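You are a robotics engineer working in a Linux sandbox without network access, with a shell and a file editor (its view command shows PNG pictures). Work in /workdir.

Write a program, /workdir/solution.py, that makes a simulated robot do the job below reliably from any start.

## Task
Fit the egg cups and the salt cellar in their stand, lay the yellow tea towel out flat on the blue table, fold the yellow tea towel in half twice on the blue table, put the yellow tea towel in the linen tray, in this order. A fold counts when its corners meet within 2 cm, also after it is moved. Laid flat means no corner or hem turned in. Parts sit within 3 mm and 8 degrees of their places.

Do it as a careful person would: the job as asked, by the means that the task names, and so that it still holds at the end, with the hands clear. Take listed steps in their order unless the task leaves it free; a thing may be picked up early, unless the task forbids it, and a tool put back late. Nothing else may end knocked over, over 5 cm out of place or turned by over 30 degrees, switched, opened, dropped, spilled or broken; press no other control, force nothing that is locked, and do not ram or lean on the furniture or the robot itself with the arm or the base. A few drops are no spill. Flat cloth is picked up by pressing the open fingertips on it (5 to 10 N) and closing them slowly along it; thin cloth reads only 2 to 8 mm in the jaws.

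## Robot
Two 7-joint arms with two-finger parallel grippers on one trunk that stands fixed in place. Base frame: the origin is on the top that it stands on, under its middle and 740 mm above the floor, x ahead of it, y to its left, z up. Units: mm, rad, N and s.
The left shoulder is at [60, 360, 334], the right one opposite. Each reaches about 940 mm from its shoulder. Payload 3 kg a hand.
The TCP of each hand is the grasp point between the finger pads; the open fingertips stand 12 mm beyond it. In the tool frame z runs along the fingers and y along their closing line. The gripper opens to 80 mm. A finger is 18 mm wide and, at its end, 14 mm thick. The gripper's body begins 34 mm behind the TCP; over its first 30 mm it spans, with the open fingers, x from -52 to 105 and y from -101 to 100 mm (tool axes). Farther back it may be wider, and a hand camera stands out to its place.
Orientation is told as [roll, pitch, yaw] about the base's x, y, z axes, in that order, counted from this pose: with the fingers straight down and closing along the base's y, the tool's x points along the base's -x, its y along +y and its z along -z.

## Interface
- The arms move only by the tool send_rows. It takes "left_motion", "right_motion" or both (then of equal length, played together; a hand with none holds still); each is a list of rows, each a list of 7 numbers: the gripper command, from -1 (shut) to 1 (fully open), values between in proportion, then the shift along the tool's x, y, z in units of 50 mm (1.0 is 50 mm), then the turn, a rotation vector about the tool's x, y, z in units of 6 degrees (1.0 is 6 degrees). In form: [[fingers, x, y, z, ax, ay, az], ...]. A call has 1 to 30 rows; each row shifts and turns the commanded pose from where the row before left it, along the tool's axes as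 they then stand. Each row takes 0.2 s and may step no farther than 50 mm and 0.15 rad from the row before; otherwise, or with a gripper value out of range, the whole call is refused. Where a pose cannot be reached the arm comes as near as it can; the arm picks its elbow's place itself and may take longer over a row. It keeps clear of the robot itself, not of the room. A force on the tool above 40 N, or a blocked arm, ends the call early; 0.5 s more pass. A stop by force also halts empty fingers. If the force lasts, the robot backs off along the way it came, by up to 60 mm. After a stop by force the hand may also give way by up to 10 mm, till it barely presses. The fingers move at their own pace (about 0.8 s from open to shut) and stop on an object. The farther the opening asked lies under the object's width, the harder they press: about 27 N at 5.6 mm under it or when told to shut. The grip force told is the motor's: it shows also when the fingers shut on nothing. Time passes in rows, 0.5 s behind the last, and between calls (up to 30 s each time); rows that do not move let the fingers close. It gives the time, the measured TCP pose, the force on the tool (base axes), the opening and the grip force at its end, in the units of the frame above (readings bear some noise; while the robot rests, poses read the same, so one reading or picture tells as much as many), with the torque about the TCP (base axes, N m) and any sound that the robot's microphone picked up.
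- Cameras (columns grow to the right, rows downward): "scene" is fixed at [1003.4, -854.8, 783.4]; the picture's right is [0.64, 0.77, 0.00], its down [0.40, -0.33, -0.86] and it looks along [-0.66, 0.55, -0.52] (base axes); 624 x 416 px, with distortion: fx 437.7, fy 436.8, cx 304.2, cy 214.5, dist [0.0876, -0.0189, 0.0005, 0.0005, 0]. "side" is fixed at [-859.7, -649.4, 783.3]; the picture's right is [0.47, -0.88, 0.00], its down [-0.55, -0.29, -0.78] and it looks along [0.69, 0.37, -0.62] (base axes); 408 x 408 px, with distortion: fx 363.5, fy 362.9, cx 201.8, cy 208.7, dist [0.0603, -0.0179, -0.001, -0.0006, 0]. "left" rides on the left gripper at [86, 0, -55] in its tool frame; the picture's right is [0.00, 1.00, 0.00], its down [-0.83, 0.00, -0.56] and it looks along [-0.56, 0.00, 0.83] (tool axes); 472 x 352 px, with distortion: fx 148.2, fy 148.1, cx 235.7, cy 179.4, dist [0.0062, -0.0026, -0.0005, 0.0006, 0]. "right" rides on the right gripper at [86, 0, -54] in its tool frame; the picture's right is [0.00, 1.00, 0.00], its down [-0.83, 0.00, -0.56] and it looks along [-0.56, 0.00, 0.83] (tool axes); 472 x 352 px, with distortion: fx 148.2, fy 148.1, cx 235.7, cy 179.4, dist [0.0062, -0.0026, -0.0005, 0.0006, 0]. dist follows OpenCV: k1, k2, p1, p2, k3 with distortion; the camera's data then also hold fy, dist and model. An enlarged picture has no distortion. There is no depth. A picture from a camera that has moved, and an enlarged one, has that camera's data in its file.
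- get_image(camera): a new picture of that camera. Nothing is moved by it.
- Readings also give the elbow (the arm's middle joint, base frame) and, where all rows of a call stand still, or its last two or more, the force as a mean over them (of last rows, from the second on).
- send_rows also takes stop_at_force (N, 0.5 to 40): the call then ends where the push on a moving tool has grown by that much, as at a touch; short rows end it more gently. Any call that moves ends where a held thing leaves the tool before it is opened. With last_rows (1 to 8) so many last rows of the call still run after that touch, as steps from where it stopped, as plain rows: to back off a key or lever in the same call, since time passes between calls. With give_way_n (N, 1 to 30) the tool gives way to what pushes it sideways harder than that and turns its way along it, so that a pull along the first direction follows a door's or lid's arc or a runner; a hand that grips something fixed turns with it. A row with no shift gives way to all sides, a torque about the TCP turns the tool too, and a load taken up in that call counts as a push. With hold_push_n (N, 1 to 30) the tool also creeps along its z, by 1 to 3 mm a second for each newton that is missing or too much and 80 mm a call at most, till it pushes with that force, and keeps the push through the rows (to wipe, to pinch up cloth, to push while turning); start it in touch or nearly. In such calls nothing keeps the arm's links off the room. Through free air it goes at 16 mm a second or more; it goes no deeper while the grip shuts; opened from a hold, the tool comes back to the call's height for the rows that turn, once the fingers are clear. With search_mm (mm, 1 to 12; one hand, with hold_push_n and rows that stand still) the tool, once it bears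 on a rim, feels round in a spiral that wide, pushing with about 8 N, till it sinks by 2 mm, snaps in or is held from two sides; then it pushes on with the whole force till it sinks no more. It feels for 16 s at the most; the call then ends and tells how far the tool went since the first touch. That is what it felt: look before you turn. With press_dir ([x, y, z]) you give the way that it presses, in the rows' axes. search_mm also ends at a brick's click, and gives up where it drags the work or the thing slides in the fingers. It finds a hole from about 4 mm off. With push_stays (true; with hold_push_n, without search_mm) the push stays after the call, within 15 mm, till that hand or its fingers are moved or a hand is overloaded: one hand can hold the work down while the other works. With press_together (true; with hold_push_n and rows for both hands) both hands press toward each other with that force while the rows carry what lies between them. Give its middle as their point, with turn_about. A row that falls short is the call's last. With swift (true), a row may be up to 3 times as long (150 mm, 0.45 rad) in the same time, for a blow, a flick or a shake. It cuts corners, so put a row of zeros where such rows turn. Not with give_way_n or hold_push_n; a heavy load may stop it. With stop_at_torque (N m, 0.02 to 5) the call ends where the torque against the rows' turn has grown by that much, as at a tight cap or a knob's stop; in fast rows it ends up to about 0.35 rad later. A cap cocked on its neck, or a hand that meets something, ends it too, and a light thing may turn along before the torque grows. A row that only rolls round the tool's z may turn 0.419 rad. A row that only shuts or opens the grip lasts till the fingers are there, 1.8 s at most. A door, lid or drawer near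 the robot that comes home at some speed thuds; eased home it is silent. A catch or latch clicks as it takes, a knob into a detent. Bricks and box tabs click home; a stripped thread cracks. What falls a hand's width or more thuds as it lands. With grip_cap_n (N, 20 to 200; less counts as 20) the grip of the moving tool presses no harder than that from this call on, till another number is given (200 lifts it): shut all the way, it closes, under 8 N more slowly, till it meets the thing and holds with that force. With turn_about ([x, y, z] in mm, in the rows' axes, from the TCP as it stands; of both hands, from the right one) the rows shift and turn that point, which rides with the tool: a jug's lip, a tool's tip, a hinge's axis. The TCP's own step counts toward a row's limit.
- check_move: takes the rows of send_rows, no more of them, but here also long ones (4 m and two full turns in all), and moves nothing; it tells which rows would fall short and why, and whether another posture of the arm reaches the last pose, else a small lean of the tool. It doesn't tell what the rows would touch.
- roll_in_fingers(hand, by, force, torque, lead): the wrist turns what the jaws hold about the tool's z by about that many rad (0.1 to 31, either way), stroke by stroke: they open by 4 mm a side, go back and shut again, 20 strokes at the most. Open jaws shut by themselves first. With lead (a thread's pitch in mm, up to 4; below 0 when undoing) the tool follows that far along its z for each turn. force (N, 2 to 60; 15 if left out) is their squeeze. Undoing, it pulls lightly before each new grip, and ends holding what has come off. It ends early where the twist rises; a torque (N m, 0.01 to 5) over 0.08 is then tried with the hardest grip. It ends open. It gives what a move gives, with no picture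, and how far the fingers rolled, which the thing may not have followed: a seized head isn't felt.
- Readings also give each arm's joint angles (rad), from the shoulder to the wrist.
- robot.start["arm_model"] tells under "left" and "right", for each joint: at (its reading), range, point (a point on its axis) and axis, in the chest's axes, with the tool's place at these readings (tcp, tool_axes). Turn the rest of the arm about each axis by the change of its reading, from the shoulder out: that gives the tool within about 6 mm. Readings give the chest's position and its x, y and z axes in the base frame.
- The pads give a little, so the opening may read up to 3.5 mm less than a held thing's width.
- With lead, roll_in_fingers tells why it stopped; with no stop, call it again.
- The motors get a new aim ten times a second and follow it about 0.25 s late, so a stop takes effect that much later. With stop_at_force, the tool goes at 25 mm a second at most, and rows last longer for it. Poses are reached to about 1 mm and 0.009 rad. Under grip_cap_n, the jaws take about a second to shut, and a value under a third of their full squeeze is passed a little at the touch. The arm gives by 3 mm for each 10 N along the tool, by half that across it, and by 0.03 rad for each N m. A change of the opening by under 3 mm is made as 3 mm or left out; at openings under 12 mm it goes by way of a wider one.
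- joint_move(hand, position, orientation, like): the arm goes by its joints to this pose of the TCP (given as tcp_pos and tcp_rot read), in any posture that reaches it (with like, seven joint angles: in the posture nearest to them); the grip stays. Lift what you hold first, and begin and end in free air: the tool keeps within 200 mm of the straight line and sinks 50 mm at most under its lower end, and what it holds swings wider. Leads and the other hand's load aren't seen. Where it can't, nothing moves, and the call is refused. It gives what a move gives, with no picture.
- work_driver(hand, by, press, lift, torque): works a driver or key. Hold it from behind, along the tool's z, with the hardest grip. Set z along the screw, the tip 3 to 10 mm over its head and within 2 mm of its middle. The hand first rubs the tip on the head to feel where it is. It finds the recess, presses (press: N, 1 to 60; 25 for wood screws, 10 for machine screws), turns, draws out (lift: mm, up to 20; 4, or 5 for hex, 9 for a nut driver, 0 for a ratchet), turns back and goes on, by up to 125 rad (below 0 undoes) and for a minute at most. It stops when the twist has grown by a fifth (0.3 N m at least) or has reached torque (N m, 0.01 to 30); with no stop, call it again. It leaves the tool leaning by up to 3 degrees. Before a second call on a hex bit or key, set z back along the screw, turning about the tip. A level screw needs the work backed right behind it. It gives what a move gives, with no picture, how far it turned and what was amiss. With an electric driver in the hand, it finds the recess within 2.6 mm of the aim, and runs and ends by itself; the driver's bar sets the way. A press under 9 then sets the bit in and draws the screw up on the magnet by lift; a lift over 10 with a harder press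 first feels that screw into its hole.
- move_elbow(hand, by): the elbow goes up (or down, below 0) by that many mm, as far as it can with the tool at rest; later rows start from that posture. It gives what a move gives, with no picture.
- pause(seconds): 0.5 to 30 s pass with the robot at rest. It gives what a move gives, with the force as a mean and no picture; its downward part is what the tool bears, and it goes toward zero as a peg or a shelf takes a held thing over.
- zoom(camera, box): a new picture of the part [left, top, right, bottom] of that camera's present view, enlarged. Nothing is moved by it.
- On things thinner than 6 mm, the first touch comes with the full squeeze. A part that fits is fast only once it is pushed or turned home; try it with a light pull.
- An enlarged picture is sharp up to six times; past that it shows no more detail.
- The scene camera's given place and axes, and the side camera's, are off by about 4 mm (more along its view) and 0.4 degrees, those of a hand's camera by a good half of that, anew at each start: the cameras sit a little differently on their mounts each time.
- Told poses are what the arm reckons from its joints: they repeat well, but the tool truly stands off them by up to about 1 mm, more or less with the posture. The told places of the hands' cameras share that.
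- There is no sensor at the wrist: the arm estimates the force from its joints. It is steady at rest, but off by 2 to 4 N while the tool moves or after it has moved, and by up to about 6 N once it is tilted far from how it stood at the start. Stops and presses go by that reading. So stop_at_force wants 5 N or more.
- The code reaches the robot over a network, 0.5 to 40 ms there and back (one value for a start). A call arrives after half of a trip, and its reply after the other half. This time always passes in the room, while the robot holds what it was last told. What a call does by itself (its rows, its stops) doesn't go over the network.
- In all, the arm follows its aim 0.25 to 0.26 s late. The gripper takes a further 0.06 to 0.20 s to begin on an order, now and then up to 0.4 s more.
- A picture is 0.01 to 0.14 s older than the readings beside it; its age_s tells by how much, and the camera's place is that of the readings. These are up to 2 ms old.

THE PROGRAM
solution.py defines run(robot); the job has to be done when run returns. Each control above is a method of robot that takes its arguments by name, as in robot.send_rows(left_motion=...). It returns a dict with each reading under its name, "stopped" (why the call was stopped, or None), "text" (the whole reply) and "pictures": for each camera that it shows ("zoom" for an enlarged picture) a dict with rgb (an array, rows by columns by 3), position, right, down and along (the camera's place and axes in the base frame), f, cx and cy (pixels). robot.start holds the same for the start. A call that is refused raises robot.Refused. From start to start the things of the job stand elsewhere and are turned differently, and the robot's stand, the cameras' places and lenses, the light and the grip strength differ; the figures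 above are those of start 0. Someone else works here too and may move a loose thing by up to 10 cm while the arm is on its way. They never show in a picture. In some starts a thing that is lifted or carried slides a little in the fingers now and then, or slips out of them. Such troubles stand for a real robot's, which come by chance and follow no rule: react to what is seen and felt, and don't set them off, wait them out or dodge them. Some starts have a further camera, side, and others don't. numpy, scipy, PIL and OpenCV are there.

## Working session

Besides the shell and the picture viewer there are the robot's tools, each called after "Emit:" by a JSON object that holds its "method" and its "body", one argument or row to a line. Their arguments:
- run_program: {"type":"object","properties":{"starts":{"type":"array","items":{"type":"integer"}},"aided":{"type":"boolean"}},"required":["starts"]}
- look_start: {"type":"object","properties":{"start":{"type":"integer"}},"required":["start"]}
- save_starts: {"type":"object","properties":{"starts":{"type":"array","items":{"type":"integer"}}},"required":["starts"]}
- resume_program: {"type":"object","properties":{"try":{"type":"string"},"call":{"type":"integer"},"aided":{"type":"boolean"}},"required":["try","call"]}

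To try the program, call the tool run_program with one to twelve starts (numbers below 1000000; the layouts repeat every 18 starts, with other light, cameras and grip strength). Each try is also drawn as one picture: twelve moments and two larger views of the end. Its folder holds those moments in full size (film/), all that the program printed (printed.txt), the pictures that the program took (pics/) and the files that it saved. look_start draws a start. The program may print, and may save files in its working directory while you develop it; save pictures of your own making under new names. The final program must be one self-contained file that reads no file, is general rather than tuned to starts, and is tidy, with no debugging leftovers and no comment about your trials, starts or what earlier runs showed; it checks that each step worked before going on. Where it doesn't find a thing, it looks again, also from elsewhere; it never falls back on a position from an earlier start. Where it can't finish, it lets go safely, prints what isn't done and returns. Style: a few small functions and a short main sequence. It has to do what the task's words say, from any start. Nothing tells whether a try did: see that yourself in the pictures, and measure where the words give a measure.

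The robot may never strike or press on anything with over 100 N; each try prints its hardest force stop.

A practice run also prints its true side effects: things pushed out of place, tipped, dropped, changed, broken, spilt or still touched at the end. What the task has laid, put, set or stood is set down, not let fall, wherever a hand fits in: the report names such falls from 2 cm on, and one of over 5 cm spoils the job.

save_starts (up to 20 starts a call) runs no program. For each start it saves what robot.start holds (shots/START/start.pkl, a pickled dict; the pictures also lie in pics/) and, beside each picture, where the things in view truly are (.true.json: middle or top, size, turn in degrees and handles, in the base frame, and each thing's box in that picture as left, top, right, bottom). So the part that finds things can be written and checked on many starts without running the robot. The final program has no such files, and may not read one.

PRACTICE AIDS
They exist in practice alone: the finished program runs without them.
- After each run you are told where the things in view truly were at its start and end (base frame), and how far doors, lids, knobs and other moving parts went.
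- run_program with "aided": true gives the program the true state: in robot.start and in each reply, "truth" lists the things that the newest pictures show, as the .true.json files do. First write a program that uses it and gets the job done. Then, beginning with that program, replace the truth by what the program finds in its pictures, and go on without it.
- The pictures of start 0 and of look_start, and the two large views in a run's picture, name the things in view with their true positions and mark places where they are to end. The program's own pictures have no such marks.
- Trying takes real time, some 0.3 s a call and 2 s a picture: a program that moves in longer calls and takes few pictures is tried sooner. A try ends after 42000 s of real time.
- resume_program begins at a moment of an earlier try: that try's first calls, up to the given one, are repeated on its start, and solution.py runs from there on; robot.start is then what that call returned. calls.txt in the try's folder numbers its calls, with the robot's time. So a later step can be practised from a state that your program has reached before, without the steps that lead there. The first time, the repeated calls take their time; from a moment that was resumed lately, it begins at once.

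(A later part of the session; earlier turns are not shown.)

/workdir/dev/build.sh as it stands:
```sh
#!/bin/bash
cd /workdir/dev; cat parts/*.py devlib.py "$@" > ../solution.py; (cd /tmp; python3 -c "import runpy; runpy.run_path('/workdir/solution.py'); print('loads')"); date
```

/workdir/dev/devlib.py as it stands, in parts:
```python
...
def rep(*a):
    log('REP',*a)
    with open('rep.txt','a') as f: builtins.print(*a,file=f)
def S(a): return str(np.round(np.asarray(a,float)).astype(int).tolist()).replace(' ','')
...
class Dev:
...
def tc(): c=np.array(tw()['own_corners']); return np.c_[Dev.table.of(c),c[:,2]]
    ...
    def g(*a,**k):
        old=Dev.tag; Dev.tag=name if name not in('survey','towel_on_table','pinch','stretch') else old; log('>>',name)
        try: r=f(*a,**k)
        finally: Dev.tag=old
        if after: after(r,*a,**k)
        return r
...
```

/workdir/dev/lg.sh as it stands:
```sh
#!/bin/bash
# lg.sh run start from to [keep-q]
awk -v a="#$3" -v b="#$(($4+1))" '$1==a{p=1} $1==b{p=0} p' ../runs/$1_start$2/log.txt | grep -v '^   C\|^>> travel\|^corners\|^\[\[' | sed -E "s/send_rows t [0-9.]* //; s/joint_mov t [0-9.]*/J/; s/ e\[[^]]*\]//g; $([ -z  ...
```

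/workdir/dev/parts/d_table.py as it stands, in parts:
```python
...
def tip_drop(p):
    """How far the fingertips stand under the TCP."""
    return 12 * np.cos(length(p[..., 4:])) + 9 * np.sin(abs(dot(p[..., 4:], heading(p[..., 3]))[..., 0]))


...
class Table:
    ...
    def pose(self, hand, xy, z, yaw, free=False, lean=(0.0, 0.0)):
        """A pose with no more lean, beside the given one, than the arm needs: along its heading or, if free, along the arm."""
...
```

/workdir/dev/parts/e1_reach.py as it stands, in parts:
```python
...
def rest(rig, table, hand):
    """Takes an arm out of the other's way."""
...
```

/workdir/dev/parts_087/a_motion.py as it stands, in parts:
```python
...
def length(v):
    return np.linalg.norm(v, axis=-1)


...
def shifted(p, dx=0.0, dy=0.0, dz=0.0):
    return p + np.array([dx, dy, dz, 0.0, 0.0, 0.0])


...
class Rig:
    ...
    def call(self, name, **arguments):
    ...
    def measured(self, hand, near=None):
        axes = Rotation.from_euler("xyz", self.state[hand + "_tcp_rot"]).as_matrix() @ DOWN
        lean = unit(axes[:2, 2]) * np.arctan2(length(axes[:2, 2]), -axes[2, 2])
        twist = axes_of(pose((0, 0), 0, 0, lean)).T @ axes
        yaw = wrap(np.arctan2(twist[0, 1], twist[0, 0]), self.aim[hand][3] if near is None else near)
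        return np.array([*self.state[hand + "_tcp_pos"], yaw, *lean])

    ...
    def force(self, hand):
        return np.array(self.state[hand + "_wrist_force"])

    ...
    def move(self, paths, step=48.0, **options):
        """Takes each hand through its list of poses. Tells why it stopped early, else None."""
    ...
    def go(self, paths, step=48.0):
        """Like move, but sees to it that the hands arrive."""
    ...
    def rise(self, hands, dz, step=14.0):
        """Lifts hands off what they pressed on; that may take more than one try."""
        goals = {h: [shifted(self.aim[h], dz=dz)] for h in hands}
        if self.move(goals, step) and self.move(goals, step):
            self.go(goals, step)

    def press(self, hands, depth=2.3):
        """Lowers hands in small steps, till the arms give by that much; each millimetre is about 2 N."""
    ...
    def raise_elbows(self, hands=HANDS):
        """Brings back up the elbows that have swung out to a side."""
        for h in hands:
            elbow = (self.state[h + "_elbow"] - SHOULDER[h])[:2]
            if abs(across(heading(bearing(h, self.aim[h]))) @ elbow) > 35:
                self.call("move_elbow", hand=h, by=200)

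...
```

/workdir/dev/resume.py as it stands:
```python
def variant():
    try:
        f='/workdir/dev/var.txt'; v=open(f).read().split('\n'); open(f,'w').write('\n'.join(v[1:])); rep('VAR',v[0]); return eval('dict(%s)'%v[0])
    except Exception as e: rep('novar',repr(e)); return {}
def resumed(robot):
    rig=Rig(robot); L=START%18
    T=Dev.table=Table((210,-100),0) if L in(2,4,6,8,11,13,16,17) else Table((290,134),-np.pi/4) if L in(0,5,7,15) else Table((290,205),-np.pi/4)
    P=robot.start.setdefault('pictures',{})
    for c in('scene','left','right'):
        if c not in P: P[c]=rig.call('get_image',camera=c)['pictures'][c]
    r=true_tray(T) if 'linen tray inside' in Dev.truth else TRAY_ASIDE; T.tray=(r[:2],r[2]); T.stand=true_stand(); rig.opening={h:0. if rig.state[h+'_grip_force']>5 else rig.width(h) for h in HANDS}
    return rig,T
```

```bash
cd /workdir/dev; cat > e52.py <<'EOF'
def trial(rig,T,name,xy,yaw,opening,depth,lean=(0,0),elbow=0,h='left',**opt):
    p=T.pose(h,xy,15,yaw,lean=lean); p[2]=tip_drop(p)+4.2
    rig.opening[h]=opening
    rig.go({h:[T.pose(h,xy,70,yaw)]}); rig.raise_elbows([h])
    rig.go({h:[shifted(p,dz=12)]},step=20.0)
    if elbow: rig.call('move_elbow',hand=h,by=elbow)
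    rig.move({h:[p]},step=6.0)
    off=rig.measured(h)[2]-p[2]; z0=p[2]-2.1; out=[]; g=p.copy(); g[2]=z0-depth-off
    for i in range(3):
        why=rig.move({h:[g]+[shifted(g,dx=0.01*k) for k in range(8)]},step=0.6,**opt)
        out.append('%.1f/%d%s'%(rig.measured(h)[2]-z0,rig.force(h)[2],'!'+why.split(' at ')[1][:3]+'r'+why.split('row ')[1][:2] if why and 'limit' in why else '?' if why else ''))
    rep(name,'d',depth,'L%.2f'%length(p[4:]),'e',S(rig.state[h+'_elbow']),'off %.1f'%off,*out)
    rig.rise([h],30)
@guarded
def run(robot):
    rig,T=resumed(robot); H=-np.pi/2
    L=eval(open('/workdir/dev/var.txt').read())
    for a,k in L:
        try: trial(rig,T,*a,**k)
        except Trouble as e: rep(a[0],e)
EOF
cat > var.txt <<'EOF'
[(('a',(45,120),0,58.,2.3),{}),(('b',(45,120),0,58.,1.0),{}),(('c',(45,120),0,58.,2.3,(0.3,0)),{}),(('e',(45,120),0,58.,4.0),{}),(('d',(45,120),0,58.,2.3,(0,0),-80),{}),
(('f',(90,310),H,0.,2.3),{}),(('g',(90,310),H,0.,1.0),{}),(('j',(90,310),H,0.,4.0),{}),(('k',(90,310),H,0.,2.3),dict(give_way_n=12.0)),(('h',(90,310),H,0.,2.3,(0,0),-100),{}),(('i',(90,310),H,0.,2.3,(0,0),-200),{})]
EOF
./build.sh cupdev.py clothdev.py resume.py e52.py
```

```text
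loads
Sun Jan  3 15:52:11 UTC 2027
```

Emit:
{"method": "resume_program", "body": {
  "aided": true,
  "try": "088_start220",
  "call": 281
}}

```text
start 220: the program ran to its end; ended at 579 s after 86 calls; force stops 1, the hardest at 40 N; side effects: none; picture: runs/090_start220/film.png
truly, at the start (base frame, mm): egg cup stand middle [448.0, -540.0, 8.0], turned 171.0 degrees; banded egg cup middle [360.0, -305.0, 26.0], turned 86.0 degrees; banded egg cup middle [415.0, -403.0, 26.0], turned -15.0 degrees; banded egg cup middle [208.0, -534.0, 26.0], turned -10.0 degrees; banded egg cup middle [297.0, -440.0, 26.0], turned 79.0 degrees; blue salt cellar middle [549.0, -406.0, 35.0], turned -147.0 degrees; yellow tea towel middle [132.0, -913.0, 24.0], its own corners [[234.0, -806.0, 1.0], [176.0, -894.0, 1.0], [94.0, -921.0, 41.0], [207.0, -1033.0, 1.0]], 21% lying open; blue table top [210.0, -100.0, 0.0], turned -90.0 degrees; linen tray inside top [362.0, 209.0, 5.0], turned -102.0 degrees
truly, at the end (base frame, mm): egg cup stand middle [448.0, -540.0, 8.0], turned 171.0 degrees; banded egg cup middle [480.0, -586.0, 34.0], turned -109.0 degrees; banded egg cup middle [416.0, -495.0, 34.0], turned -15.0 degrees; banded egg cup middle [493.0, -506.0, 34.0], turned 140.0 degrees; banded egg cup middle [402.0, -572.0, 34.0], turned 170.0 degrees; blue salt cellar middle [448.0, -540.0, 43.0], turned 153.0 degrees; yellow tea towel middle [382.0, -306.0, 9.0], its own corners [[592.0, -297.0, 4.0], [506.0, -336.0, 9.0], [388.0, -226.0, 12.0], [511.0, -219.0, 1.0]], 34% lying open; blue table top [210.0, -100.0, 0.0], turned -90.0 degrees; linen tray inside top [393.0, 406.0, 5.0], turned -90.0 degrees; linen tray middle [393.0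, 406.0, 15.0], turned 90.0 degrees
```

```bash
cat /workdir/runs/090_*/rep.txt | grep -v '^!'
```

```text
a d 2.3 L0.00 e [204,221,592] off -1.8 -1.5/0 -1.5/0 -1.5/0
b d 1.0 L0.00 e [203,222,593] off -1.1 -0.6/-1 -0.6/-1 -0.6/-1
c d 2.3 L0.30 e [49,143,578] off -1.0 -1.5/1 -1.5/1 -1.5/1
e d 4.0 L0.00 e [141,183,596] off -0.3 -1.7/2 -1.7/4 -1.7/4
d d 2.3 L0.00 e [330,352,518] off -1.0 -1.5/0 -1.5/0 -1.5/0
f d 2.3 L0.13 e [233,341,610] off 0.3 -1.8/0 -1.8/0 -1.8/0
g d 1.0 L0.13 e [233,347,611] off 0.1 -0.1/-1 -0.1/-1 -0.1/-1
j d 4.0 L0.13 e [236,349,609] off 0.5 -1.9/3 -1.9/3 -1.9/3
k d 2.3 L0.13 e [238,355,608] off 1.0 -1.8/-1 -1.8/-1 -1.8/0
h d 2.3 L0.13 e [266,491,551] off 1.7 -1.8/1 -1.8/1 -1.8/1
i d 2.3 L0.13 e [266,491,551] off 2.2 -1.7/3 -1.7/3 -1.7/3
```

```bash
cd /workdir/runs/090_start220; ls | head -20; ls film | tail -3
```

```text
calls.txt
film
film.png
log.txt
pics
printed.txt
rep.txt
s01__s.pkl
s01__s.png
s02__l.pkl
s02__l.png
s03__r.pkl
s03__r.png
solution.py
09_401s.png
10_472s.png
11_579s.png
```

View /workdir/runs/090_start220/film.png

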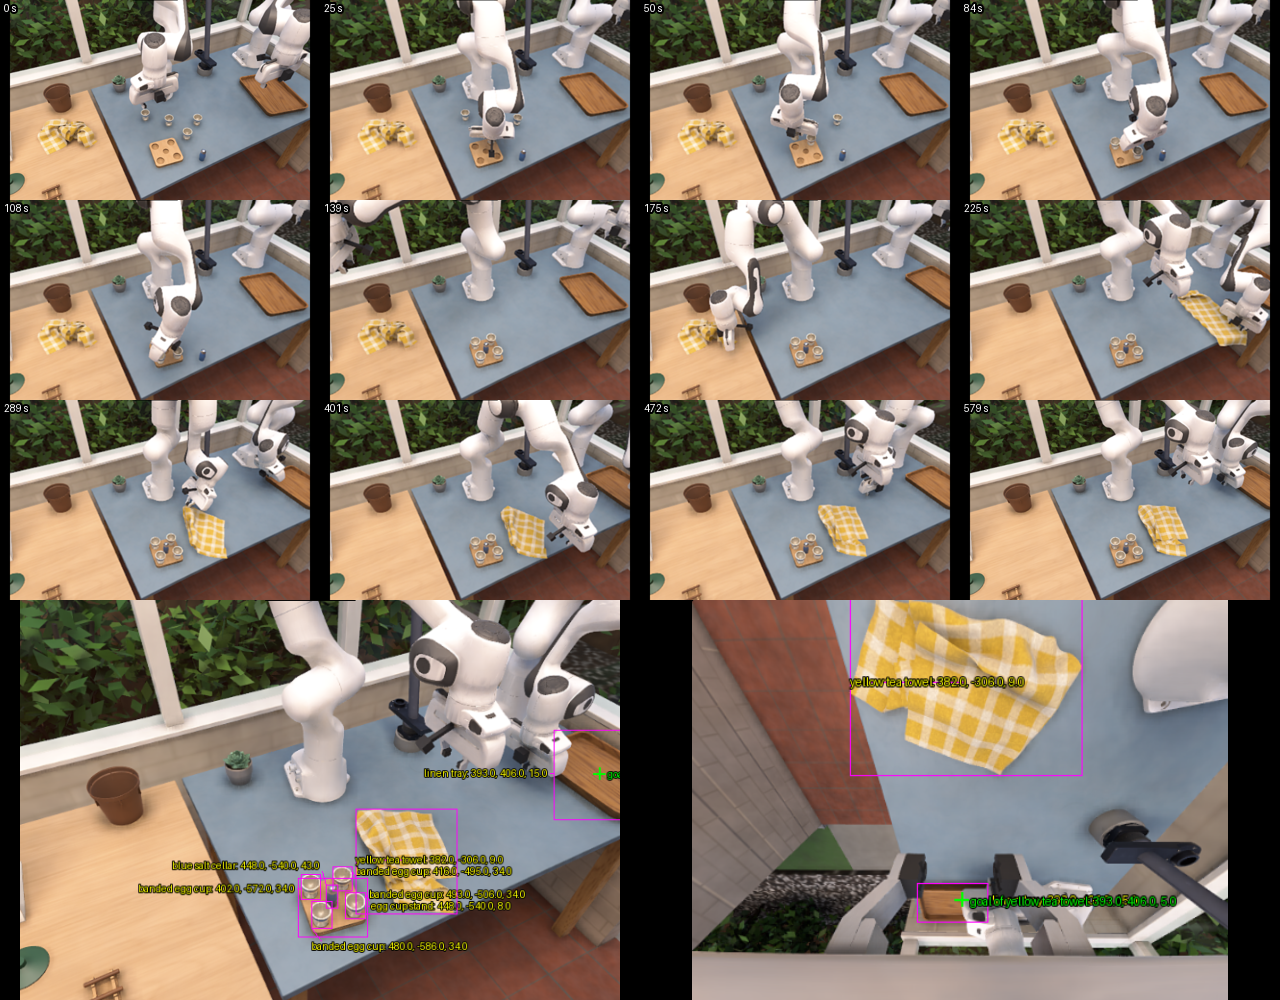

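```bash
cd /workdir/dev; cat > e53.py <<'EOF'
def drag(rig,T,a,b,h='left'):
    rig.opening[h]=0.0
    rig.go({h:[T.pose(h,a,100,-np.pi/2)]}); rig.go({h:[T.pose(h,a,30,-np.pi/2)]},20.0); rig.move({h:[T.pose(h,a,16.5,-np.pi/2)]},5.0); rig.press([h],2.0)
    p=T.pose(h,b,rig.aim[h][2],-np.pi/2); p[2]+=tip_drop(p)-12; rig.move({h:[p]},8.0); rep('dragged z',rig.measured(h)[2]); rig.rise([h],40); rig.call('get_image',camera='scene'); rep(S(tc()))
@guarded
def run(robot):
    rig,T=resumed(robot); H=-np.pi/2
    rest(rig,T,'right')
    L=eval(open('/workdir/dev/var.txt').read())
    for a,k in L:
        try: (drag if len(a)==2 else trial)(rig,T,*a,**k)
        except Trouble as e: rep(a[0],e)
EOF
cat > var.txt <<'EOF'
[(((272,-143),(45,130)),{}),(('a',(45,130),0,0.,2.8),{}),(('b',(45,130),0,0.,1.3),{}),(('c',(45,130),0,0.,2.8,(0.3,0)),{}),(('e',(45,130),0,0.,4.5),{}),(('d',(45,130),0,0.,2.8,(0,0),-80),{}),
(((45,130),(90,310)),{}),(('f',(90,310),H,0.,2.8,(0,0.3)),{}),(('f0',(90,310),H,0.,2.8),{}),(('g',(90,310),H,0.,1.3,(0,0.3)),{}),(('j',(90,310),H,0.,4.5,(0,0.3)),{}),(('k',(90,310),H,0.,2.8,(0,0.3)),dict(give_way_n=12.0)),(('h',(90,310),H,0.,2.8,(0,0.3),-150),{})]
EOF
./build.sh cupdev.py clothdev.py resume.py e52.py e53.py
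```

```text
loads
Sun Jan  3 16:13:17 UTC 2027
```

Emit:
{"method": "resume_program", "body": {
  "aided": true,
  "try": "088_start220",
  "call": 281
}}

```text
start 220: the program ran to its end; ended at 581 s after 103 calls; force stops 28, the hardest at 91 N; side effects: none; picture: runs/091_start220/film.png
truly, at the start (base frame, mm): egg cup stand middle [448.0, -540.0, 8.0], turned 171.0 degrees; banded egg cup middle [360.0, -305.0, 26.0], turned 86.0 degrees; banded egg cup middle [415.0, -403.0, 26.0], turned -15.0 degrees; banded egg cup middle [208.0, -534.0, 26.0], turned -10.0 degrees; banded egg cup middle [297.0, -440.0, 26.0], turned 79.0 degrees; blue salt cellar middle [549.0, -406.0, 35.0], turned -147.0 degrees; yellow tea towel middle [132.0, -913.0, 24.0], its own corners [[234.0, -806.0, 1.0], [176.0, -894.0, 1.0], [94.0, -921.0, 41.0], [207.0, -1033.0, 1.0]], 21% lying open; blue table top [210.0, -100.0, 0.0], turned -90.0 degrees; linen tray inside top [362.0, 209.0, 5.0], turned -102.0 degrees
truly, at the end (base frame, mm): egg cup stand middle [448.0, -540.0, 8.0], turned 171.0 degrees; banded egg cup middle [480.0, -586.0, 34.0], turned -109.0 degrees; banded egg cup middle [416.0, -495.0, 34.0], turned -15.0 degrees; banded egg cup middle [493.0, -506.0, 34.0], turned 140.0 degrees; banded egg cup middle [402.0, -572.0, 34.0], turned 170.0 degrees; blue salt cellar middle [448.0, -540.0, 43.0], turned 153.0 degrees; yellow tea towel middle [328.0, -18.0, 7.0], its own corners [[564.0, -173.0, 4.0], [471.0, -69.0, 1.0], [312.0, 85.0, 1.0], [293.0, 262.0, 1.0]], 56% lying open; blue table top [210.0, -100.0, 0.0], turned -90.0 degrees; linen tray inside top [393.0, 406.0, 5.0], turned -90.0 degrees; linen tray middle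 [393.0, 406.0, 15.0], turned 90.0 degrees
```

```bash
cat /workdir/runs/091_*/rep.txt | grep -v '^!'
```

```text
dragged z 14.3
[[381,-186,4],[280,-107,1],[83,37,1],[46,175,17]]
a d 2.8 L0.00 e [161,200,600] off -1.4 0.5/1!60 r8  0.9/0!54 r9  0.9/0!61 r5 
b d 1.3 L0.00 e [162,199,599] off -0.4 -0.1/4!53 r13 0.1/2 0.1/2
c d 2.8 L0.30 e [58,145,580] off -0.2 0.6/2!63 r10 0.2/0!58 r6  0.2/1!57 r5 
e d 4.5 L0.00 e [156,196,600] off -0.1 -0.1/0!70 r9  0.4/2!51 r6  0.2/0!63 r6 
d d 2.8 L0.00 e [329,360,519] off -0.4 -0.5/2 -0.7/16 -0.4/24
dragged z 14.3
[[354,-73,4],[261,31,1],[102,185,1],[84,363,1]]
f d 2.8 L0.30 e [233,341,611] off -0.2 -0.1/0!51 r7  -0.0/-1!48 r5  -0.5/3!77 r5 
f0 d 2.8 L0.13 e [237,356,608] off 0.0 -0.4/0!54 r10 -0.3/1!61 r4  -0.4/0!58 r3 
g d 1.3 L0.30 e [234,345,610] off -0.0 -0.1/0!48 r14 -0.4/3 -0.4/3
j d 4.5 L0.30 e [234,347,610] off -0.0 -0.7/2!63 r8  -0.7/28!58 r4  0.5/0!53 r4 
k d 2.8 L0.30 e [236,349,609] off -1.0 -0.4/0!77 r8  -0.7/30!71 r5  -0.3/2!50 r4 
h d 2.8 L0.30 e [284,493,531] off 1.2 -0.4/4!50 r12 1.0/0!68 r6  -0.2/0!52 r1 
```

```bash
cd /workdir/dev; ./lg.sh 091 220 5 16 "" 200; grep -n "dragged" ../runs/091_start220/log.txt; ./lg.sh 091 220 50 58 "" 200; grep -h -A3 "stroke" ../runs/088_start220/log.txt | head -0; ./lg.sh 088 220 268 275 "" 200;  ./lg.sh 088 218 273 279 "" 200
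```

```text
#5 l [271 -142 98 -90 -0.2 0.3] F[0,2,-2] w0.0/22 
#6 l [271 -141 27 -90 -0.1 0.2] F[0,3,-2] w0.0/22 
#7 l [271 -142 14 -90 -0.1 0.2] F[1,2,-1] w0.0/22 
#8 l [271 -142 14 -90 -0.1 0.2] F[0,3,2] w0.0/21 
#9 l [272 -142 14 -90 0.0 0.2] F[0,4,4] w0.0/21 
#10 l [122 40 14 -89 -0.0 0.1] F[2,1,4] w0.0/21 
#11 l [47 131 14 -90 0.0 0.1] F[3,1,5] w0.0/21 
REP dragged z 14.3
#12 l [47 133 52 -90 -0.1 0.2] F[1,1,-1] w0.0/21 
#13 s04__s
REP [[381,-186,4],[280,-107,1],[83,37,1],[46,175,17]]
#14 l [46 132 69 0.1 -0.1 0.3] F[0,2,-1] w0.0/21 
#15 l [47 132 27 -0.1 -0.1 0.3] F[0,2,-1] w0.0/22 
#16 l [47 132 14 -0.1 -0.1 0.3] F[2,1,-1] w0.0/22 
13:REP dragged z 14.3
75:REP dragged z 14.3
#50 l [44 130 99 -90 0.1 -0.2] F[0,3,-2] w0.0/21 
#51 l [44 129 29 -89 0.0 -0.1] F[2,1,0] w0.0/21 
#52 l [44 129 16 -89 0.0 -0.1] F[1,2,0] w0.0/22 
#53 l [44 129 14 -89 0.0 -0.1] F[1,1,0] w0.0/21 
#54 l [44 129 13 -89 0.1 -0.1] F[1,2,3] w0.0/21 
#55 l [44 129 13 -89 0.1 -0.1] F[2,2,6] w0.0/22 
#56 l [90 308 14 -90 -0.1 6.7] F[1,0,9] w0.0/21 
REP dragged z 14.3
#57 l [90 310 15 -89 -0.3 6.6] F[1,3,1] w0.0/21 stopped in row 1 (left hand): the force on the tool passed its limit at 91 N (the readings
REP !91 N  #57 
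#58 l [90 310 14 -89 -0.2 6.8] F[3,3,12] w0.0/21 stopped in row 1 (left hand): the force on the tool passed its limit at 53 N (the readings
REP !53 N  #58 
#268 l [144 312 25 -89 0.0 33] F[1,2,-1] w0.0/22 r [134 -98 25 89 0.2 -30] F[0,-3,-1] w0.0/21 
#269 l [112 345 18 -89 0.0 33] F[2,1,0] w0.0/22 r [102 -130 17 89 0.1 -30] F[0,0,0] w0.0/21 
#270 l [112 345 17 -89 -0.1 33] F[2,1,0] w0.0/22 r [102 -130 16 89 -0.1 -30] F[1,1,0] w0.0/21 
#271 l [112 345 17 -89 -0.1 33] F[1,1,0] w0.0/21 r [102 -130 16 89 -0.1 -30] F[1,0,3] w0.0/21 
#272 l [112 345 16 -89 -0.1 33] F[1,2,3] w0.0/21 r [102 -130 16 89 -0.1 -30] F[1,0,4] w0.0/21 
#273 l [112 345 16 -89 0.0 33] F[-4,0,22] w0.0/21 r [102 -130 16 89 -0.1 -30] F[1,0,4] w0.0/21 
#274 l [27 344 16 -89 0.1 33] F[4,2,7] w0.0/22 r [32 -130 16 89 0.1 -30] F[2,-2,6] w0.0/22 
#275 l [26 345 49 -89 0.0 32] F[0,1,-2] w0.0/22 r [30 -130 50 89 -0.1 -30] F[-2,-2,-2] w0.0/21 
#273 l [104 323 17 -90 -0.1 27] F[0,-3,2] w0.0/21 r [111 -146 17 90 -0.0 -33] F[1,0,2] w0.0/21 
#274 l [104 322 17 -90 -0.1 27] F[0,-2,2] w0.0/21 r [111 -146 16 90 -0.0 -33] F[1,0,4] w0.0/21 
#275 l [104 322 16 -90 -0.1 27] F[-1,-2,4] w0.0/21 r [112 -145 16 90 -0.1 -33] F[-1,-1,3] w0.0/21 
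#276 l [104 322 17 -90 -0.1 27] F[-1,-1,2] w0.0/21 r [111 -144 17 90 0.1 -33] F[0,-2,1] w0.0/21 stopped in row 2 (right hand): the force on the tool passed its limit at 52 N (the reading
REP !52 N  #276 stroke
#277 l [27 322 17 -90 -0.0 27] F[0,-1,1] w0.0/21 r [28 -143 16 90 0.0 -33] F[3,-1,3] w0.0/22 
#278 l [27 323 52 -90 -0.1 27] F[-2,-2,-2] w0.0/22 r [28 -143 51 90 0.0 -33] F[0,0,-1] w0.0/22 
#279 l [27 322 130 -90 0.3 35] F[0,-1,-1] w39.9/0.1 r [28 -144 128 90 0.2 -42] F[0,0,-1] w39.9/0.1 
REP in
>> survey
```

```bash
cd /workdir/dev; awk '/FETCH|fetch/{exit} {print}' ../runs/088_start216/rep.txt | cut -c1-170; ./lg.sh 088 216 26 54 "" 150
```

```text
survey #3 t9 True stand [0,-2] seated 0 c1 c1 c2 c1 s3
P#54 Looking again, because an egg cup is no longer where it was
survey #63 t96 True stand [1,0] seated 0 c1 c1 c2 c479 s4
P#78 Looking again, because the part is not in the fingers
survey #88 t159 True stand [0,0] seated 0 c1 c1 c478 s3 cL8
lie cup [281,-429] 0.80 err [-1,-1,4] h-41 rise 1/-7
lie cup [281,-429] 0.80 err [-2,-1,4] h-41 rise 1/-7
no move [281,-429]
seat #138 l p0.4 1 off 1 z34
P#146 Looking again, because the part is not in the fingers
survey #153 t264 True stand [1,-1] seated 1 c2 s4 cL3 cL10
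lie cup [28,-320] 0.84 err [2,-1,4] h2 rise 0/7
lie cup [28,-320] 0.84 err [2,-1,4] h1 rise 0/7
set_down #174 l p0.1
survey #207 t404 False stand [1,-2] seated 1 c2 s2 cL2
lie cup [157,32] 0.70 err [4,-1,-2] h0 rise 0/7
lie cup [157,32] 0.70 err [4,-1,-3] h0 rise 0/7
set_down #232 l p1.1
survey #259 t567 True stand [1,-2] seated 1 c2 c1 s2 cL12
lie cup [281,-426] 0.81 err [0,0,5] h-41 rise -2/-7
lie cup [281,-426] 0.81 err [0,-1,5] h-41 rise -2/-7
no move [281,-426]
P#312 Looking again, because an egg cup is no longer where it was
survey #338 t747 False stand [1,-2] seated 1 c1 s1 cL9
lie cup [280,-426] 0.80 err [-1,0,4] h-42 rise -2/-7
lie cup [280,-426] 0.80 err [-1,0,5] h-42 rise -2/-7
no move [280,-426]
!55 N  #366 seat_part
P#366 Looking again, because stopped in row 4 (left hand): the force on the tool passed its limit at 55 N (the readings are from after the stop); the commanded pose is no
PARTS FAILED
tray #382 [176,509,0]
pfet r3.1/26
sv#420 A0.34
e36 a136
ptip l1.9/34
e5 a117
ptip r3.8/21
span 486
sv#459 A0.59
e2 a111
ptip l2.5/35
e5 a125
ptip r3.6/30
span 567
e1 a101
ptip r2.5/25
span 477
out
F#530 z[1,-78,-50,9] off[3,15,19,10] tip[2,1,2,10] m6 
!56 N  #536 stroke
!46 N  #537 stroke
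in
F#542 z[1,-76,-50,3] off[3,13,19,5] tip[6,2,2,6] m6 
cam [-0.9,0.4] [-0.2,1.9]
in
F#562 z[1,1,1,4] off[2,4,2,3] tip[3,4,4,3] m7 FLAT
!51 N  #571 pinch_middle
pmid l2.3/35 rX
pmid r2.5/25
sv#598 A0.50 [359,258,360,229] m3
FOLD1 [3,3]
ptak l2.1/34
grips 2.1 3.1
sv#628 A0.25 [176,257,180,247] m2
F2 G19 x[0,2,10,6] y[0,-1,-13,-16] z[4,5,7,14]
tray #649 [-1,95,90]
sv#654 A0.23 [175,240,182,222] m2
DR G21 x[0,1,10,12] y[0,0,-10,-15] z[3,5,5,12] [[131,164],[160,-8]]
ptak l3.1/35
grips 3.1 6.1
LD G12 x[0,2,2,-1] y[0,-2,8,8] z[8,10,11,17]
intray [179,259,180,263] m4 curl[0,4,5,1] [-140,-86] [128,102]
CHECK G12 x[0,2,2,-1] y[0,-2,8,8] z[8,10,11,17]
tray #699 [50,376,-7]
intray [180,259,179,266] m5 curl[4,4,6,1] [-140,-96] [139,92]
CHECK G13 x[0,-3,7,7] y[0,-1,-3,3] z[7,9,11,17]
END #703 0.26 top 23 [8,13,4,10] [8,4,13,10,13,9] t 1423
#26 J l [387 -241 196 -109 10 -15] F[1,0,0] w44.9/35 
#27 J l [273 -397 133 -90 -0.1 -22] F[2,-2,0] w44.9/34 
>> seat_part
>> refit_stand
#29 s05_refit_stand_l
refit [1.7,1.3] -0.5
>> round_edge
edge 17 [1.5,-0.8] true [-3.0,-1.0]
#30 s06_seat_part_l
>> round_edge
edge 16 [-0.7,-3.0] true [-1.3,1.7]
#31 l [272 -391 70 -90 -0.3 -22] F[1,0,1] w44.9/35 
#32 s07_seat_part_l
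>> round_edge
edge 17 [0.4,-0.4] true [-3.4,-0.6]
#33 l [272 -391 63 -90 -0.3 -22] F[2,0,0] w44.9/35 
#34 l [273 -391 60 -90 -0.4 -23] F[1,0,-1] w44.7/34 stopped in row 6 (left hand): the force on the tool changed by as much as was asked; the c
#35 l [272 -390 71 -90 -0.4 -23] F[1,-1,-2] w44.7/34 
#36 s08_seat_part_l
>> round_edge
edge 17 [0.6,0.0] true [-4.0,-0.6]
#37 l [273 -389 64 -90 -0.4 -23] F[2,-3,0] w44.7/35 
#38 l [274 -390 60 -90 0.2 -23] F[2,-1,1] w44.7/34 stopped in row 6 (left hand): the force on the tool changed by as much as was asked; the c
#39 l [273 -391 71 -90 -0.5 -22] F[2,-1,-1] w44.7/34 
#40 s09_seat_part_l
>> round_edge
edge 17 [-0.6,-0.8] true [-3.4,0.1]
#41 l [272 -391 64 -90 -0.5 -22] F[2,-1,0] w44.7/34 
#42 l [273 -390 60 -90 -0.4 -23] F[2,-1,1] w44.7/34 stopped in row 6 (left hand): the force on the tool changed by as much as was asked; the c
#43 l [272 -391 71 -90 -0.2 -23] F[2,0,-2] w44.7/34 
#44 s10_seat_part_l
>> round_edge
edge 17 [0.4,0.6] true [-3.8,-0.5]
#45 l [272 -391 64 -90 -0.2 -23] F[2,0,0] w44.7/34 
#46 l [273 -392 58 -90 0.1 -22] F[2,-2,0] w44.7/34 stopped in row 6 (left hand): the force on the tool changed by as much as was asked; the c
#47 l [272 -391 70 -90 -0.5 -23] F[2,-1,-2] w44.7/34 
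#48 s11_seat_part_l
>> round_edge
edge 17 [0.4,1.0] true [-3.2,-0.5]
#49 l [272 -391 63 -90 -0.4 -23] F[1,1,-1] w44.7/34 
#50 l [272 -390 60 -90 -0.2 -22] F[3,-1,0] w44.7/34 stopped in row 6 (left hand): the force on the tool changed by as much as was asked; the c
#51 l [272 -390 60 -90 -0.2 -22] F[3,0,0] w56.7/0.0 
#52 l [272 -358 139 -90 -0.2 -22] F[2,-1,0] w56.7/0.0 
>> refit_stand
#53 s12_refit_stand_l
refit [1.1,1.1] -1.4
>> look_closely
#54 s13_look_closely_l
REP P#54 Looking again, because an egg cup is no longer where it was
>> survey_parts
```

```bash
cd /workdir/dev; cat cupdev.py; cat mont.py | head -20; grep -n "def round_edge" -A28 parts/*.py | cut -d- -f3- ; python3 - <<'EOF'
import cv2,numpy as np
d='../runs/088_start216/'
I=[cv2.imread(d+f+'.png') for f in('s05_refit_stand_l','s06_seat_part_l','s07_seat_part_l','s12_refit_stand_l')]
I=[cv2.resize(i,(560,418)) for i in I]
cv2.imwrite('v.png',np.vstack([np.hstack(I[:2]),np.hstack(I[2:])]))
EOF
```

```text
def truth_of(kind): return np.array([t['centre'] for t in Dev.truth['banded egg cup' if kind is CUP else 'blue salt cellar']])
def true_stand(): t=Dev.truth['egg cup stand'][0]; return np.array(t['centre'][:2]),np.radians(t['yaw'])
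def perr(kind,xy): P=truth_of(kind)[:,:2]; return (nearest(P,xy)-xy)
def F1(a): return str(np.round(np.asarray(a,float),1).tolist()).replace(' ','')
def w_sp(st,rig,T,*a):
    rep('survey #%d t%d'%(Dev.n,rig.state['t']),st.whole,'stand',S(st.stand[0]-true_stand()[0]),'seated',len(st.seated),*['%s%d'%(('c' if p.kind is CUP else 's')+'L'*(p.lie is not None),length(perr(p.kind,p.xy))) for p in st.loose+st.fallen])
watch('survey_parts',w_sp)
watch('look_closely',lambda r,rig,h,p,reach: log('close',F1(perr(p.kind,r)),F1(r-p.xy)))
watch('take_part',lambda r,rig,p,re: log('took',re.hand,'cost',int(re.cost),'w',rig.width(re.hand)))
watch('round_edge',lambda r,v,g,reach,z,rad,*a: log('edge',rad,F1(r-g),'true',F1(nearest(holes_of(true_stand(),CUP if rad>15 else SALT),r)-r if z==STAND_TOP else perr(CUP if rad>15 else SALT,r))))
watch('refit_stand',lambda r,rig,h,st: log('refit',F1(st.stand[0]-true_stand()[0]),F1(np.degrees(wrap(st.stand[1]-true_stand()[1],0,np.pi/2)))))
def w_seat(r,rig,st,kind,re):
    P=truth_of(kind); k=np.argmin(length(P[:,:2]-re.low[:2])); rep('seat #%d'%Dev.n,re.hand[0],'p%.1f'%length(re.low[4:]),len(st.seated),'off %.0f z%d'%(length(holes_of(true_stand(),kind)-P[k,:2]).min(),P[k,2]))
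watch('seat_part',w_seat)
watch('set_down',lambda r,rig,h,kind,low: rep('set_down #%d'%Dev.n,h[0],'p%.1f'%length(low[4:])))
watch('ease_stand',lambda r,rig,T,st: log("eased",T.eased))
_mp=move_part
def move_part(rig,T,st,part,moves):
    moves=sorted(moves,key=lambda m:m[0]); log('options',[(t.hand[0],round(length(t.low[4:]),1),round(length(p.low[4:]),1),int(min(t.cost,999)),int(min(p.cost,999)),d) for c,t,p,d in moves[:6]])
    r=_mp(rig,T,st,part,moves)
    if not r: rep('no move',S(T.of(part.xy)))
    return r
watch('move_part'); watch('pick_up_fallen')
_fl=Kind.fit_lying
def fit_lying(self,V,g):
    l,s=_fl(self,V,g); t=min(Dev.truth['banded egg cup' if self is CUP else 'blue salt cellar'],key=lambda t:length(t['centre']-l[:3]))
    rep('lie',self.name[-3:],S(Dev.table.of(l)),'%.2f'%s,'err',S(l[:3]-t['centre']),'h%d'%np.degrees(wrap(l[3]-np.radians(t['yaw']+90),0,np.pi)),'rise %d/%d'%(np.degrees(l[4]),90-t['tilt'])); return l,s
Kind.fit_lying=fit_lying
watch('travel',lambda r,*a: r or log('NO WAY'))
def print(*a): rep('P#%d'%Dev.n,*a)
import pickle, numpy as np, cv2, sys
def load(i): return pickle.load(open(f'/workdir/shots/{i}/start.pkl','rb'))
for g in range(3):
    ims=[]
    for i in range(g*6,g*6+6):
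        im=load(i)['pictures']['scene']['rgb'][:,:,::-1].copy()
        cv2.putText(im,str(i),(5,25),0,0.9,(0,0,255),2)
        ims.append(im)
    cv2.imwrite(f'/workdir/dev/m_scene{g}.png',np.vstack([np.hstack(ims[k*2:k*2+2]) for k in range(3)]))
ims=[]
for i in range(18):
    p=load(i)['pictures']
    im=p['side']['rgb'][:,:,::-1].copy() if 'side' in p else np.zeros((408,408,3),np.uint8)
    im=cv2.resize(im,(408,408))
    cv2.putText(im,str(i),(5,25),0,0.9,(0,0,255),2)
    ims.append(im)
for g in range(2):
    cv2.imwrite(f'/workdir/dev/m_side{g}.png',np.vstack([np.hstack(ims[g*9+k*3:g*9+k*3+3]) for k in range(3)]))
parts/e2_parts.py:159:def round_edge(view, guess, reach, z, radius, spread, weights=None):
    """The middle of a round edge, told from its side toward the camera: by any change, or by these weights of colour."""
    grid = lattice(guess - reach, guess + reach, reach / 24)
    colour, _ = probe(view, grid, z, rings((radius - 0.5, radius + 0.5), 0, np.pi + np.linspace(-spread, spread, 25)))
    change = np.subtract(*np.split(colour, 2, axis=-2))
    scores = np.tanh((length(change[..., :2]) if weights is None else change @ weights) / 0.15).mean(-1)
    return grid.reshape(-1, 2)[ndimage.gaussian_filter(scores, 1).argmax()]


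def square(xy, reach, z):
    return lifted(xy + QUARTERS * reach, z)


def holes_of(stand, kind):
    centre, angle = stand
    return centre + turned(QUARTERS * 40 if kind is CUP else np.zeros((1, 2)), angle)


def nearest(points, xy):
    return points[np.argmin(length(points - xy))]


class Part:
    """A part that stands on a floor of some height or, with a lie, has fallen over."""

    def __init__(self, kind, xy, floor=0.0, lie=None):
        self.kind, self.xy, self.floor, self.lie = kind, xy, floor, lie

    def along(self, z):
```

View /workdir/dev/v.png

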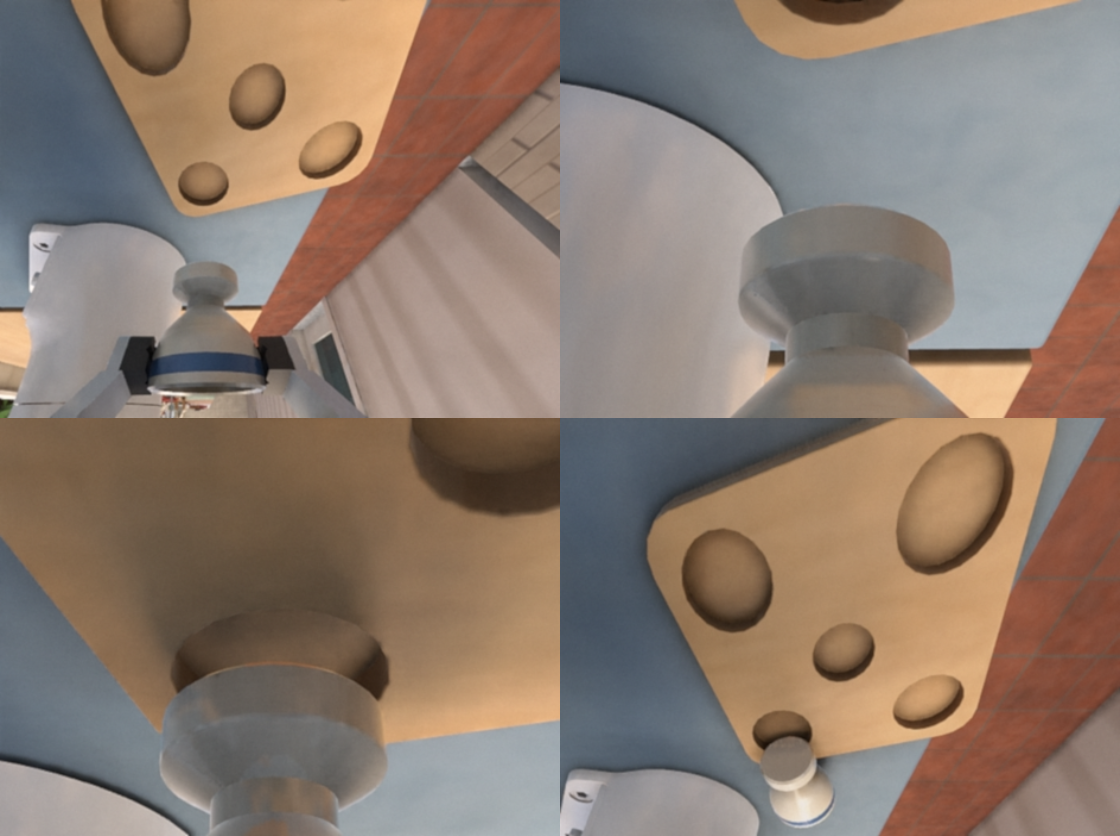

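```bash
cd /workdir/dev; cat lib0.py | head -30; sed -n 1,158p parts/e2_parts.py
```

```text
import time, os, builtins
def print(*a,**k):
    k.pop('flush',0)
    with open('log.txt','a') as f: builtins.print(*a,file=f,**k)
START=int(os.getcwd().split('start')[-1]); VAR=START//18
import numpy as np, cv2
from scipy.spatial.transform import Rotation as Rot
np.set_printoptions(precision=1,suppress=True,linewidth=160)
R0=np.diag([-1.,1.,-1.])
def rot_of(rpy): return Rot.from_euler('xyz',rpy).as_matrix()@R0
def rpy_of(R): return Rot.from_matrix(R@R0).as_euler('xyz')
def down(yaw,pitch=0): return rot_of([0,pitch,yaw])
class B:
    def __init__(s,robot):
        s.r=robot; s.s=robot.start; s.g={h:s.s[h+'_width']/40-1 if s.s[h+'_grip_force']<3 else -1 for h in('left','right')}; s.t0=time.time(); s.truth=s.s.get('truth')
    def call(s,name,**k):
        t=time.time(); r=getattr(s.r,name)(**k)
        if 'left_tcp_pos' in r: s.s=r
        if r.get('truth'): s.truth=r['truth']
        h='left' if ('left_motion' in k or k.get('hand')=='left') else 'right'
        print(name,'real %.1f'%(time.time()-t),'t',r.get('t'),r.get('stopped'),h,r.get(h+'_tcp_pos'),r.get(h+'_tcp_rot'),r.get(h+'_wrist_force'),r.get(h+'_width'),r.get(h+'_grip_force'),list(r.get('pictures',{})),flush=True)
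        return r
    def pose(s,h): return np.array(s.s[h+'_tcp_pos']),rot_of(s.s[h+'_tcp_rot'])
    def rows(s,h,p,R=None,n=None,step=45,g=None,frm=None):
        p0,Ra=frm or s.pose(h); R=Ra if R is None else R; p=np.array(p,float)
        rv=Rot.from_matrix(Ra.T@R).as_rotvec()
        n=n or max(1,int(np.ceil(max(np.linalg.norm(p-p0)/step,np.linalg.norm(rv)/0.14))))
        g0=s.g[h]; g=g0 if g is None else g; out=[]
        for i in range(n):
            Ri=Ra@Rot.from_rotvec(rv*i/n).as_matrix()


# ---------------------------------------------------------------- seeing the cups and the salt cellar

def probe(view, grid, floor, offsets):
    """The colours at points set off from a grid: away from the camera, to its left and up. Also, where all are seen."""
    away = unit(grid - view.position[:2])[..., None, :]
    offsets = np.asarray(offsets, float)
    points = grid[..., None, :] + away * offsets[:, :1] + across(away) * offsets[:, 1:2]
    colour, seen = view.sample(lifted(points, floor + offsets[:, 2]))
    return colour, seen.all(-1)


def rings(radii, z, angles):
    return np.vstack([lifted(radius * heading(angles), z) for radius in radii])


def evenly(scores):
    """The mean of scores, less something for their being uneven."""
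    return np.maximum(0, scores.mean(-1) - scores.std(-1) / 2)


def cup_score(view, grid, floor):
    """How much each point looks like the place of an egg cup: a white rim that is darker within."""
    colour, seen = probe(view, grid, floor, rings((17.5, 21.5, 26), 52, np.arange(12) * np.pi / 6))
    inner, rim, outer = np.split(colour, 3, axis=-2)
    paler = np.tanh(np.minimum(rim[..., 0] - inner[..., 0], length((rim - outer)[..., :2])) / 0.2)
    return np.where(seen, evenly(paler) * (abs(rim[..., 1:].mean(-2)).max(-1) < 0.4), np.nan)


def salt_score(view, grid, floor):
    """How much each point looks like the place of the salt cellar: a barrel, bluer than the table, under a metal cap."""
    barrel = [(-14, 0, 33), (-13, 0, 43), (-12, 0, 51), (-10, 7, 48), (-10, -7, 48), (-11, 8, 38), (-11, -8, 38)]
    beside = [(0, v, z) for v in (-19, 19) for z in (22, 32, 42)]
    foot_and_cap = [(-19, 0, 0), (-16, 9, 0), (-16, -9, 0), (-11, 0, 62), (-9, 6, 61), (-9, -6, 61)]
    colour, seen = probe(view, grid, floor, barrel + beside + foot_and_cap)
    around = colour[..., 7:, 1].reshape(*seen.shape, 4, 3).mean(-1).min(-1, keepdims=True)
    around = np.minimum(around, np.percentile(view.colour[..., 1], 20) + 0.1 + 0.3 * (floor > 0))
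    return np.where(seen, np.tanh((around - colour[..., :7, 1]).mean(-1) / 0.3), np.nan)


def flanks(outline, out):
    """Points that far outside a part's outline: along it from its foot, to the side, and toward the camera."""
    return np.array([(z, side * (radius + out), 0.0) for z, radius in outline for side in (-1, 1)])


def hoop(z, radius):
    """Such points round the side of a part that faces the camera."""
    return np.insert(radius * heading(np.pi / 2 + np.linspace(-0.9, 0.9, 5)), 0, z, axis=1)


def contrast(first, second, enough):
    return np.tanh(length((first - second)[..., :2] * [0.5, 1.0]) / enough)


def warmer(first, second):
    return np.tanh((first - second)[..., 1] / 0.35)


def lying_cup_score(colours):
    """How much the colours at such points look like an egg cup: a white bowl with a blue band, and a foot."""
    outline = ((3, 15.5), (25, 16), (31, 19), (37, 20.5))
    inner = colours(flanks(outline, -4))
    edges = contrast(inner, colours(flanks(outline, 4)), 0.25) * (abs(inner[..., 1]) < 0.5)
    return evenly(edges) * np.maximum(0, warmer(colours(hoop(37, 20.5)), colours(hoop(44.5, 22))).mean(-1))


def lying_salt_score(colours):
    """How much the colours at such points look like the salt cellar: a blue barrel that ends in a grey dome."""
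    outline = ((4, 12.5), (18, 14), (32, 14.5), (52, 11.5))
    inner = colours(flanks(outline, -3.5))
    barrel = evenly(warmer(colours(flanks(outline, 3.5)), inner)) * (inner[..., 1].mean(-1) < -0.35)
    foot = warmer(*[colours([(z, 0, -12), (z, 0, 12)]).max(-2) for z in (-3, 3)])
    neck = warmer(colours(hoop(61, 11)), colours(hoop(53, 11.5))).mean(-1)
    dome = contrast(*[colours(lifted(radius * heading(np.linspace(-1.2, 1.2, 7)) + [59, 0])) for radius in (8, 14)], 0.15)
    return barrel * 0.2 * (1 + foot + neck + 2 * evenly(dome))


def axis_of(lie):
    """The axis of a part that lies. A lie is its middle, the heading from its foot to its top, and the rise of that."""
    return lifted(heading(lie[..., 3]) * np.cos(lie[..., 4:]), np.sin(lie[..., 4]))


@dataclasses.dataclass(eq=False)
class Kind:
    """A kind of part: how it is told and how surely, where it is gripped, its radii, and how it comes to lie."""
    name: str
    score: object
    lying_score: object
    doubt: float
    height: float
    grip: float
    opening: float
    radius: float
    foot: float
    hole: float
    lying_height: float
    lying_rise: float

    def find(self, views, grid, floor):
        """The points of a grid where such a part stands in all the views that show them; the plainest first."""
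        maps = np.array([self.score(view, grid, floor) for view in views])
        found = []
        for view, scores in zip(views, np.nan_to_num(maps)):
            while scores.max() > 0.45:
                near = length(grid - grid.reshape(-1, 2)[scores.argmax()])
                weights = np.maximum(0, scores - 0.85 * scores.max()) * (near < 15)
                xy = (grid * weights[..., None]).sum((0, 1)) / weights.sum()
                support = np.nanmean([scores.max(), *maps[:, near < 12].max(-1)])
                if support > 0.45:
                    found.append((support - length(xy - view.position[:2]) / 3000, xy))
                scores[near < 46] = 0
        return [xy for _, xy in sorted(found, key=lambda sighting: -sighting[0])]

    def rate(self, view, lies):
        """How much a view shows such a part in these lies; NaN where it cannot tell."""
        axis = axis_of(lies)
        side = unit(np.cross(axis, lies[..., :3] - view.position))
        frame = np.stack([axis, side, np.cross(axis, side)], -2)

        def colours(points):
            colour, seen = view.sample(lies[..., None, :3] + (np.array(points) - [self.height / 2, 0, 0]) @ frame)
            return np.where(seen[..., None], colour, np.nan)

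        return self.lying_score(colours)

    def find_lying(self, views, grid, floor):
        """The lies in which such a part shows at points of a grid; the plainest first."""
        middles = lifted(grid, floor + self.lying_height)
        busy = ndimage.morphological_gradient(top_view(views, middles)[0][..., 1], 9) > 0.3
        lies = np.stack([lifted(lifted(middles, turn), self.lying_rise) for turn in YAWS], -2)
        maps = np.zeros((len(views), *lies.shape[:-1]))
        maps[:, busy] = [self.rate(view, lies[busy]) for view in views] if busy.any() else 0
        scores = ndimage.maximum_filter(np.nan_to_num(maps), (1, 3, 3, 1)).sum(0) / np.maximum(np.isfinite(maps).sum(0), 2)
        found = []
        while scores.max() > (0.22 if self is CUP else 0.3):
            found.append(lies.reshape(-1, 5)[scores.argmax()])
            scores[length(grid - found[-1][:2]) < 36] = 0
        return found

    def fit_lying(self, views, guess):
        """The lie, near a guess or its reverse, that fits the views best, and how plainly it shows in them."""
        lies = guess + np.outer((0, np.pi), (0, 0, 0, 1, 0))
        for spread in (1.0, 0.6, 0.4, 0.25, 0.15, 0.08):
            lies = RANDOM.choice(lies, 8000) + RANDOM.normal(size=(8000, 5)) * spread * [10, 10, 6, 0.3, 0.3]
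            scores = np.nan_to_num([self.rate(view, lies) for view in views]).mean(0)
            lies = lies[np.argsort(-scores)[:50]]
        return np.median(lies[np.cos(lies[:, 3] - lies[0, 3]) > 0], axis=0), scores.max()


CUP = Kind("an egg cup", cup_score, lying_cup_score, doubt=4.5, height=52.0, grip=45.0, opening=66.0,
           radius=24.0, foot=16.0, hole=17.5, lying_height=19.0, lying_rise=0.12)
SALT = Kind("the salt cellar", salt_score, lying_salt_score, doubt=7.0, height=70.0, grip=62.0, opening=52.0,
            radius=16.0, foot=12.5, hole=14.0, lying_height=14.0, lying_rise=-0.08)
STAND_TOP, HOLE_FLOOR = 16.0, 8.0
OUTLOOKS = [("right", 0.0), ("right", -0.9), ("right", 1.2), ("left", 0.0), ("left", 0.5), ("right", 0.5), ("right", -0.45)]
```

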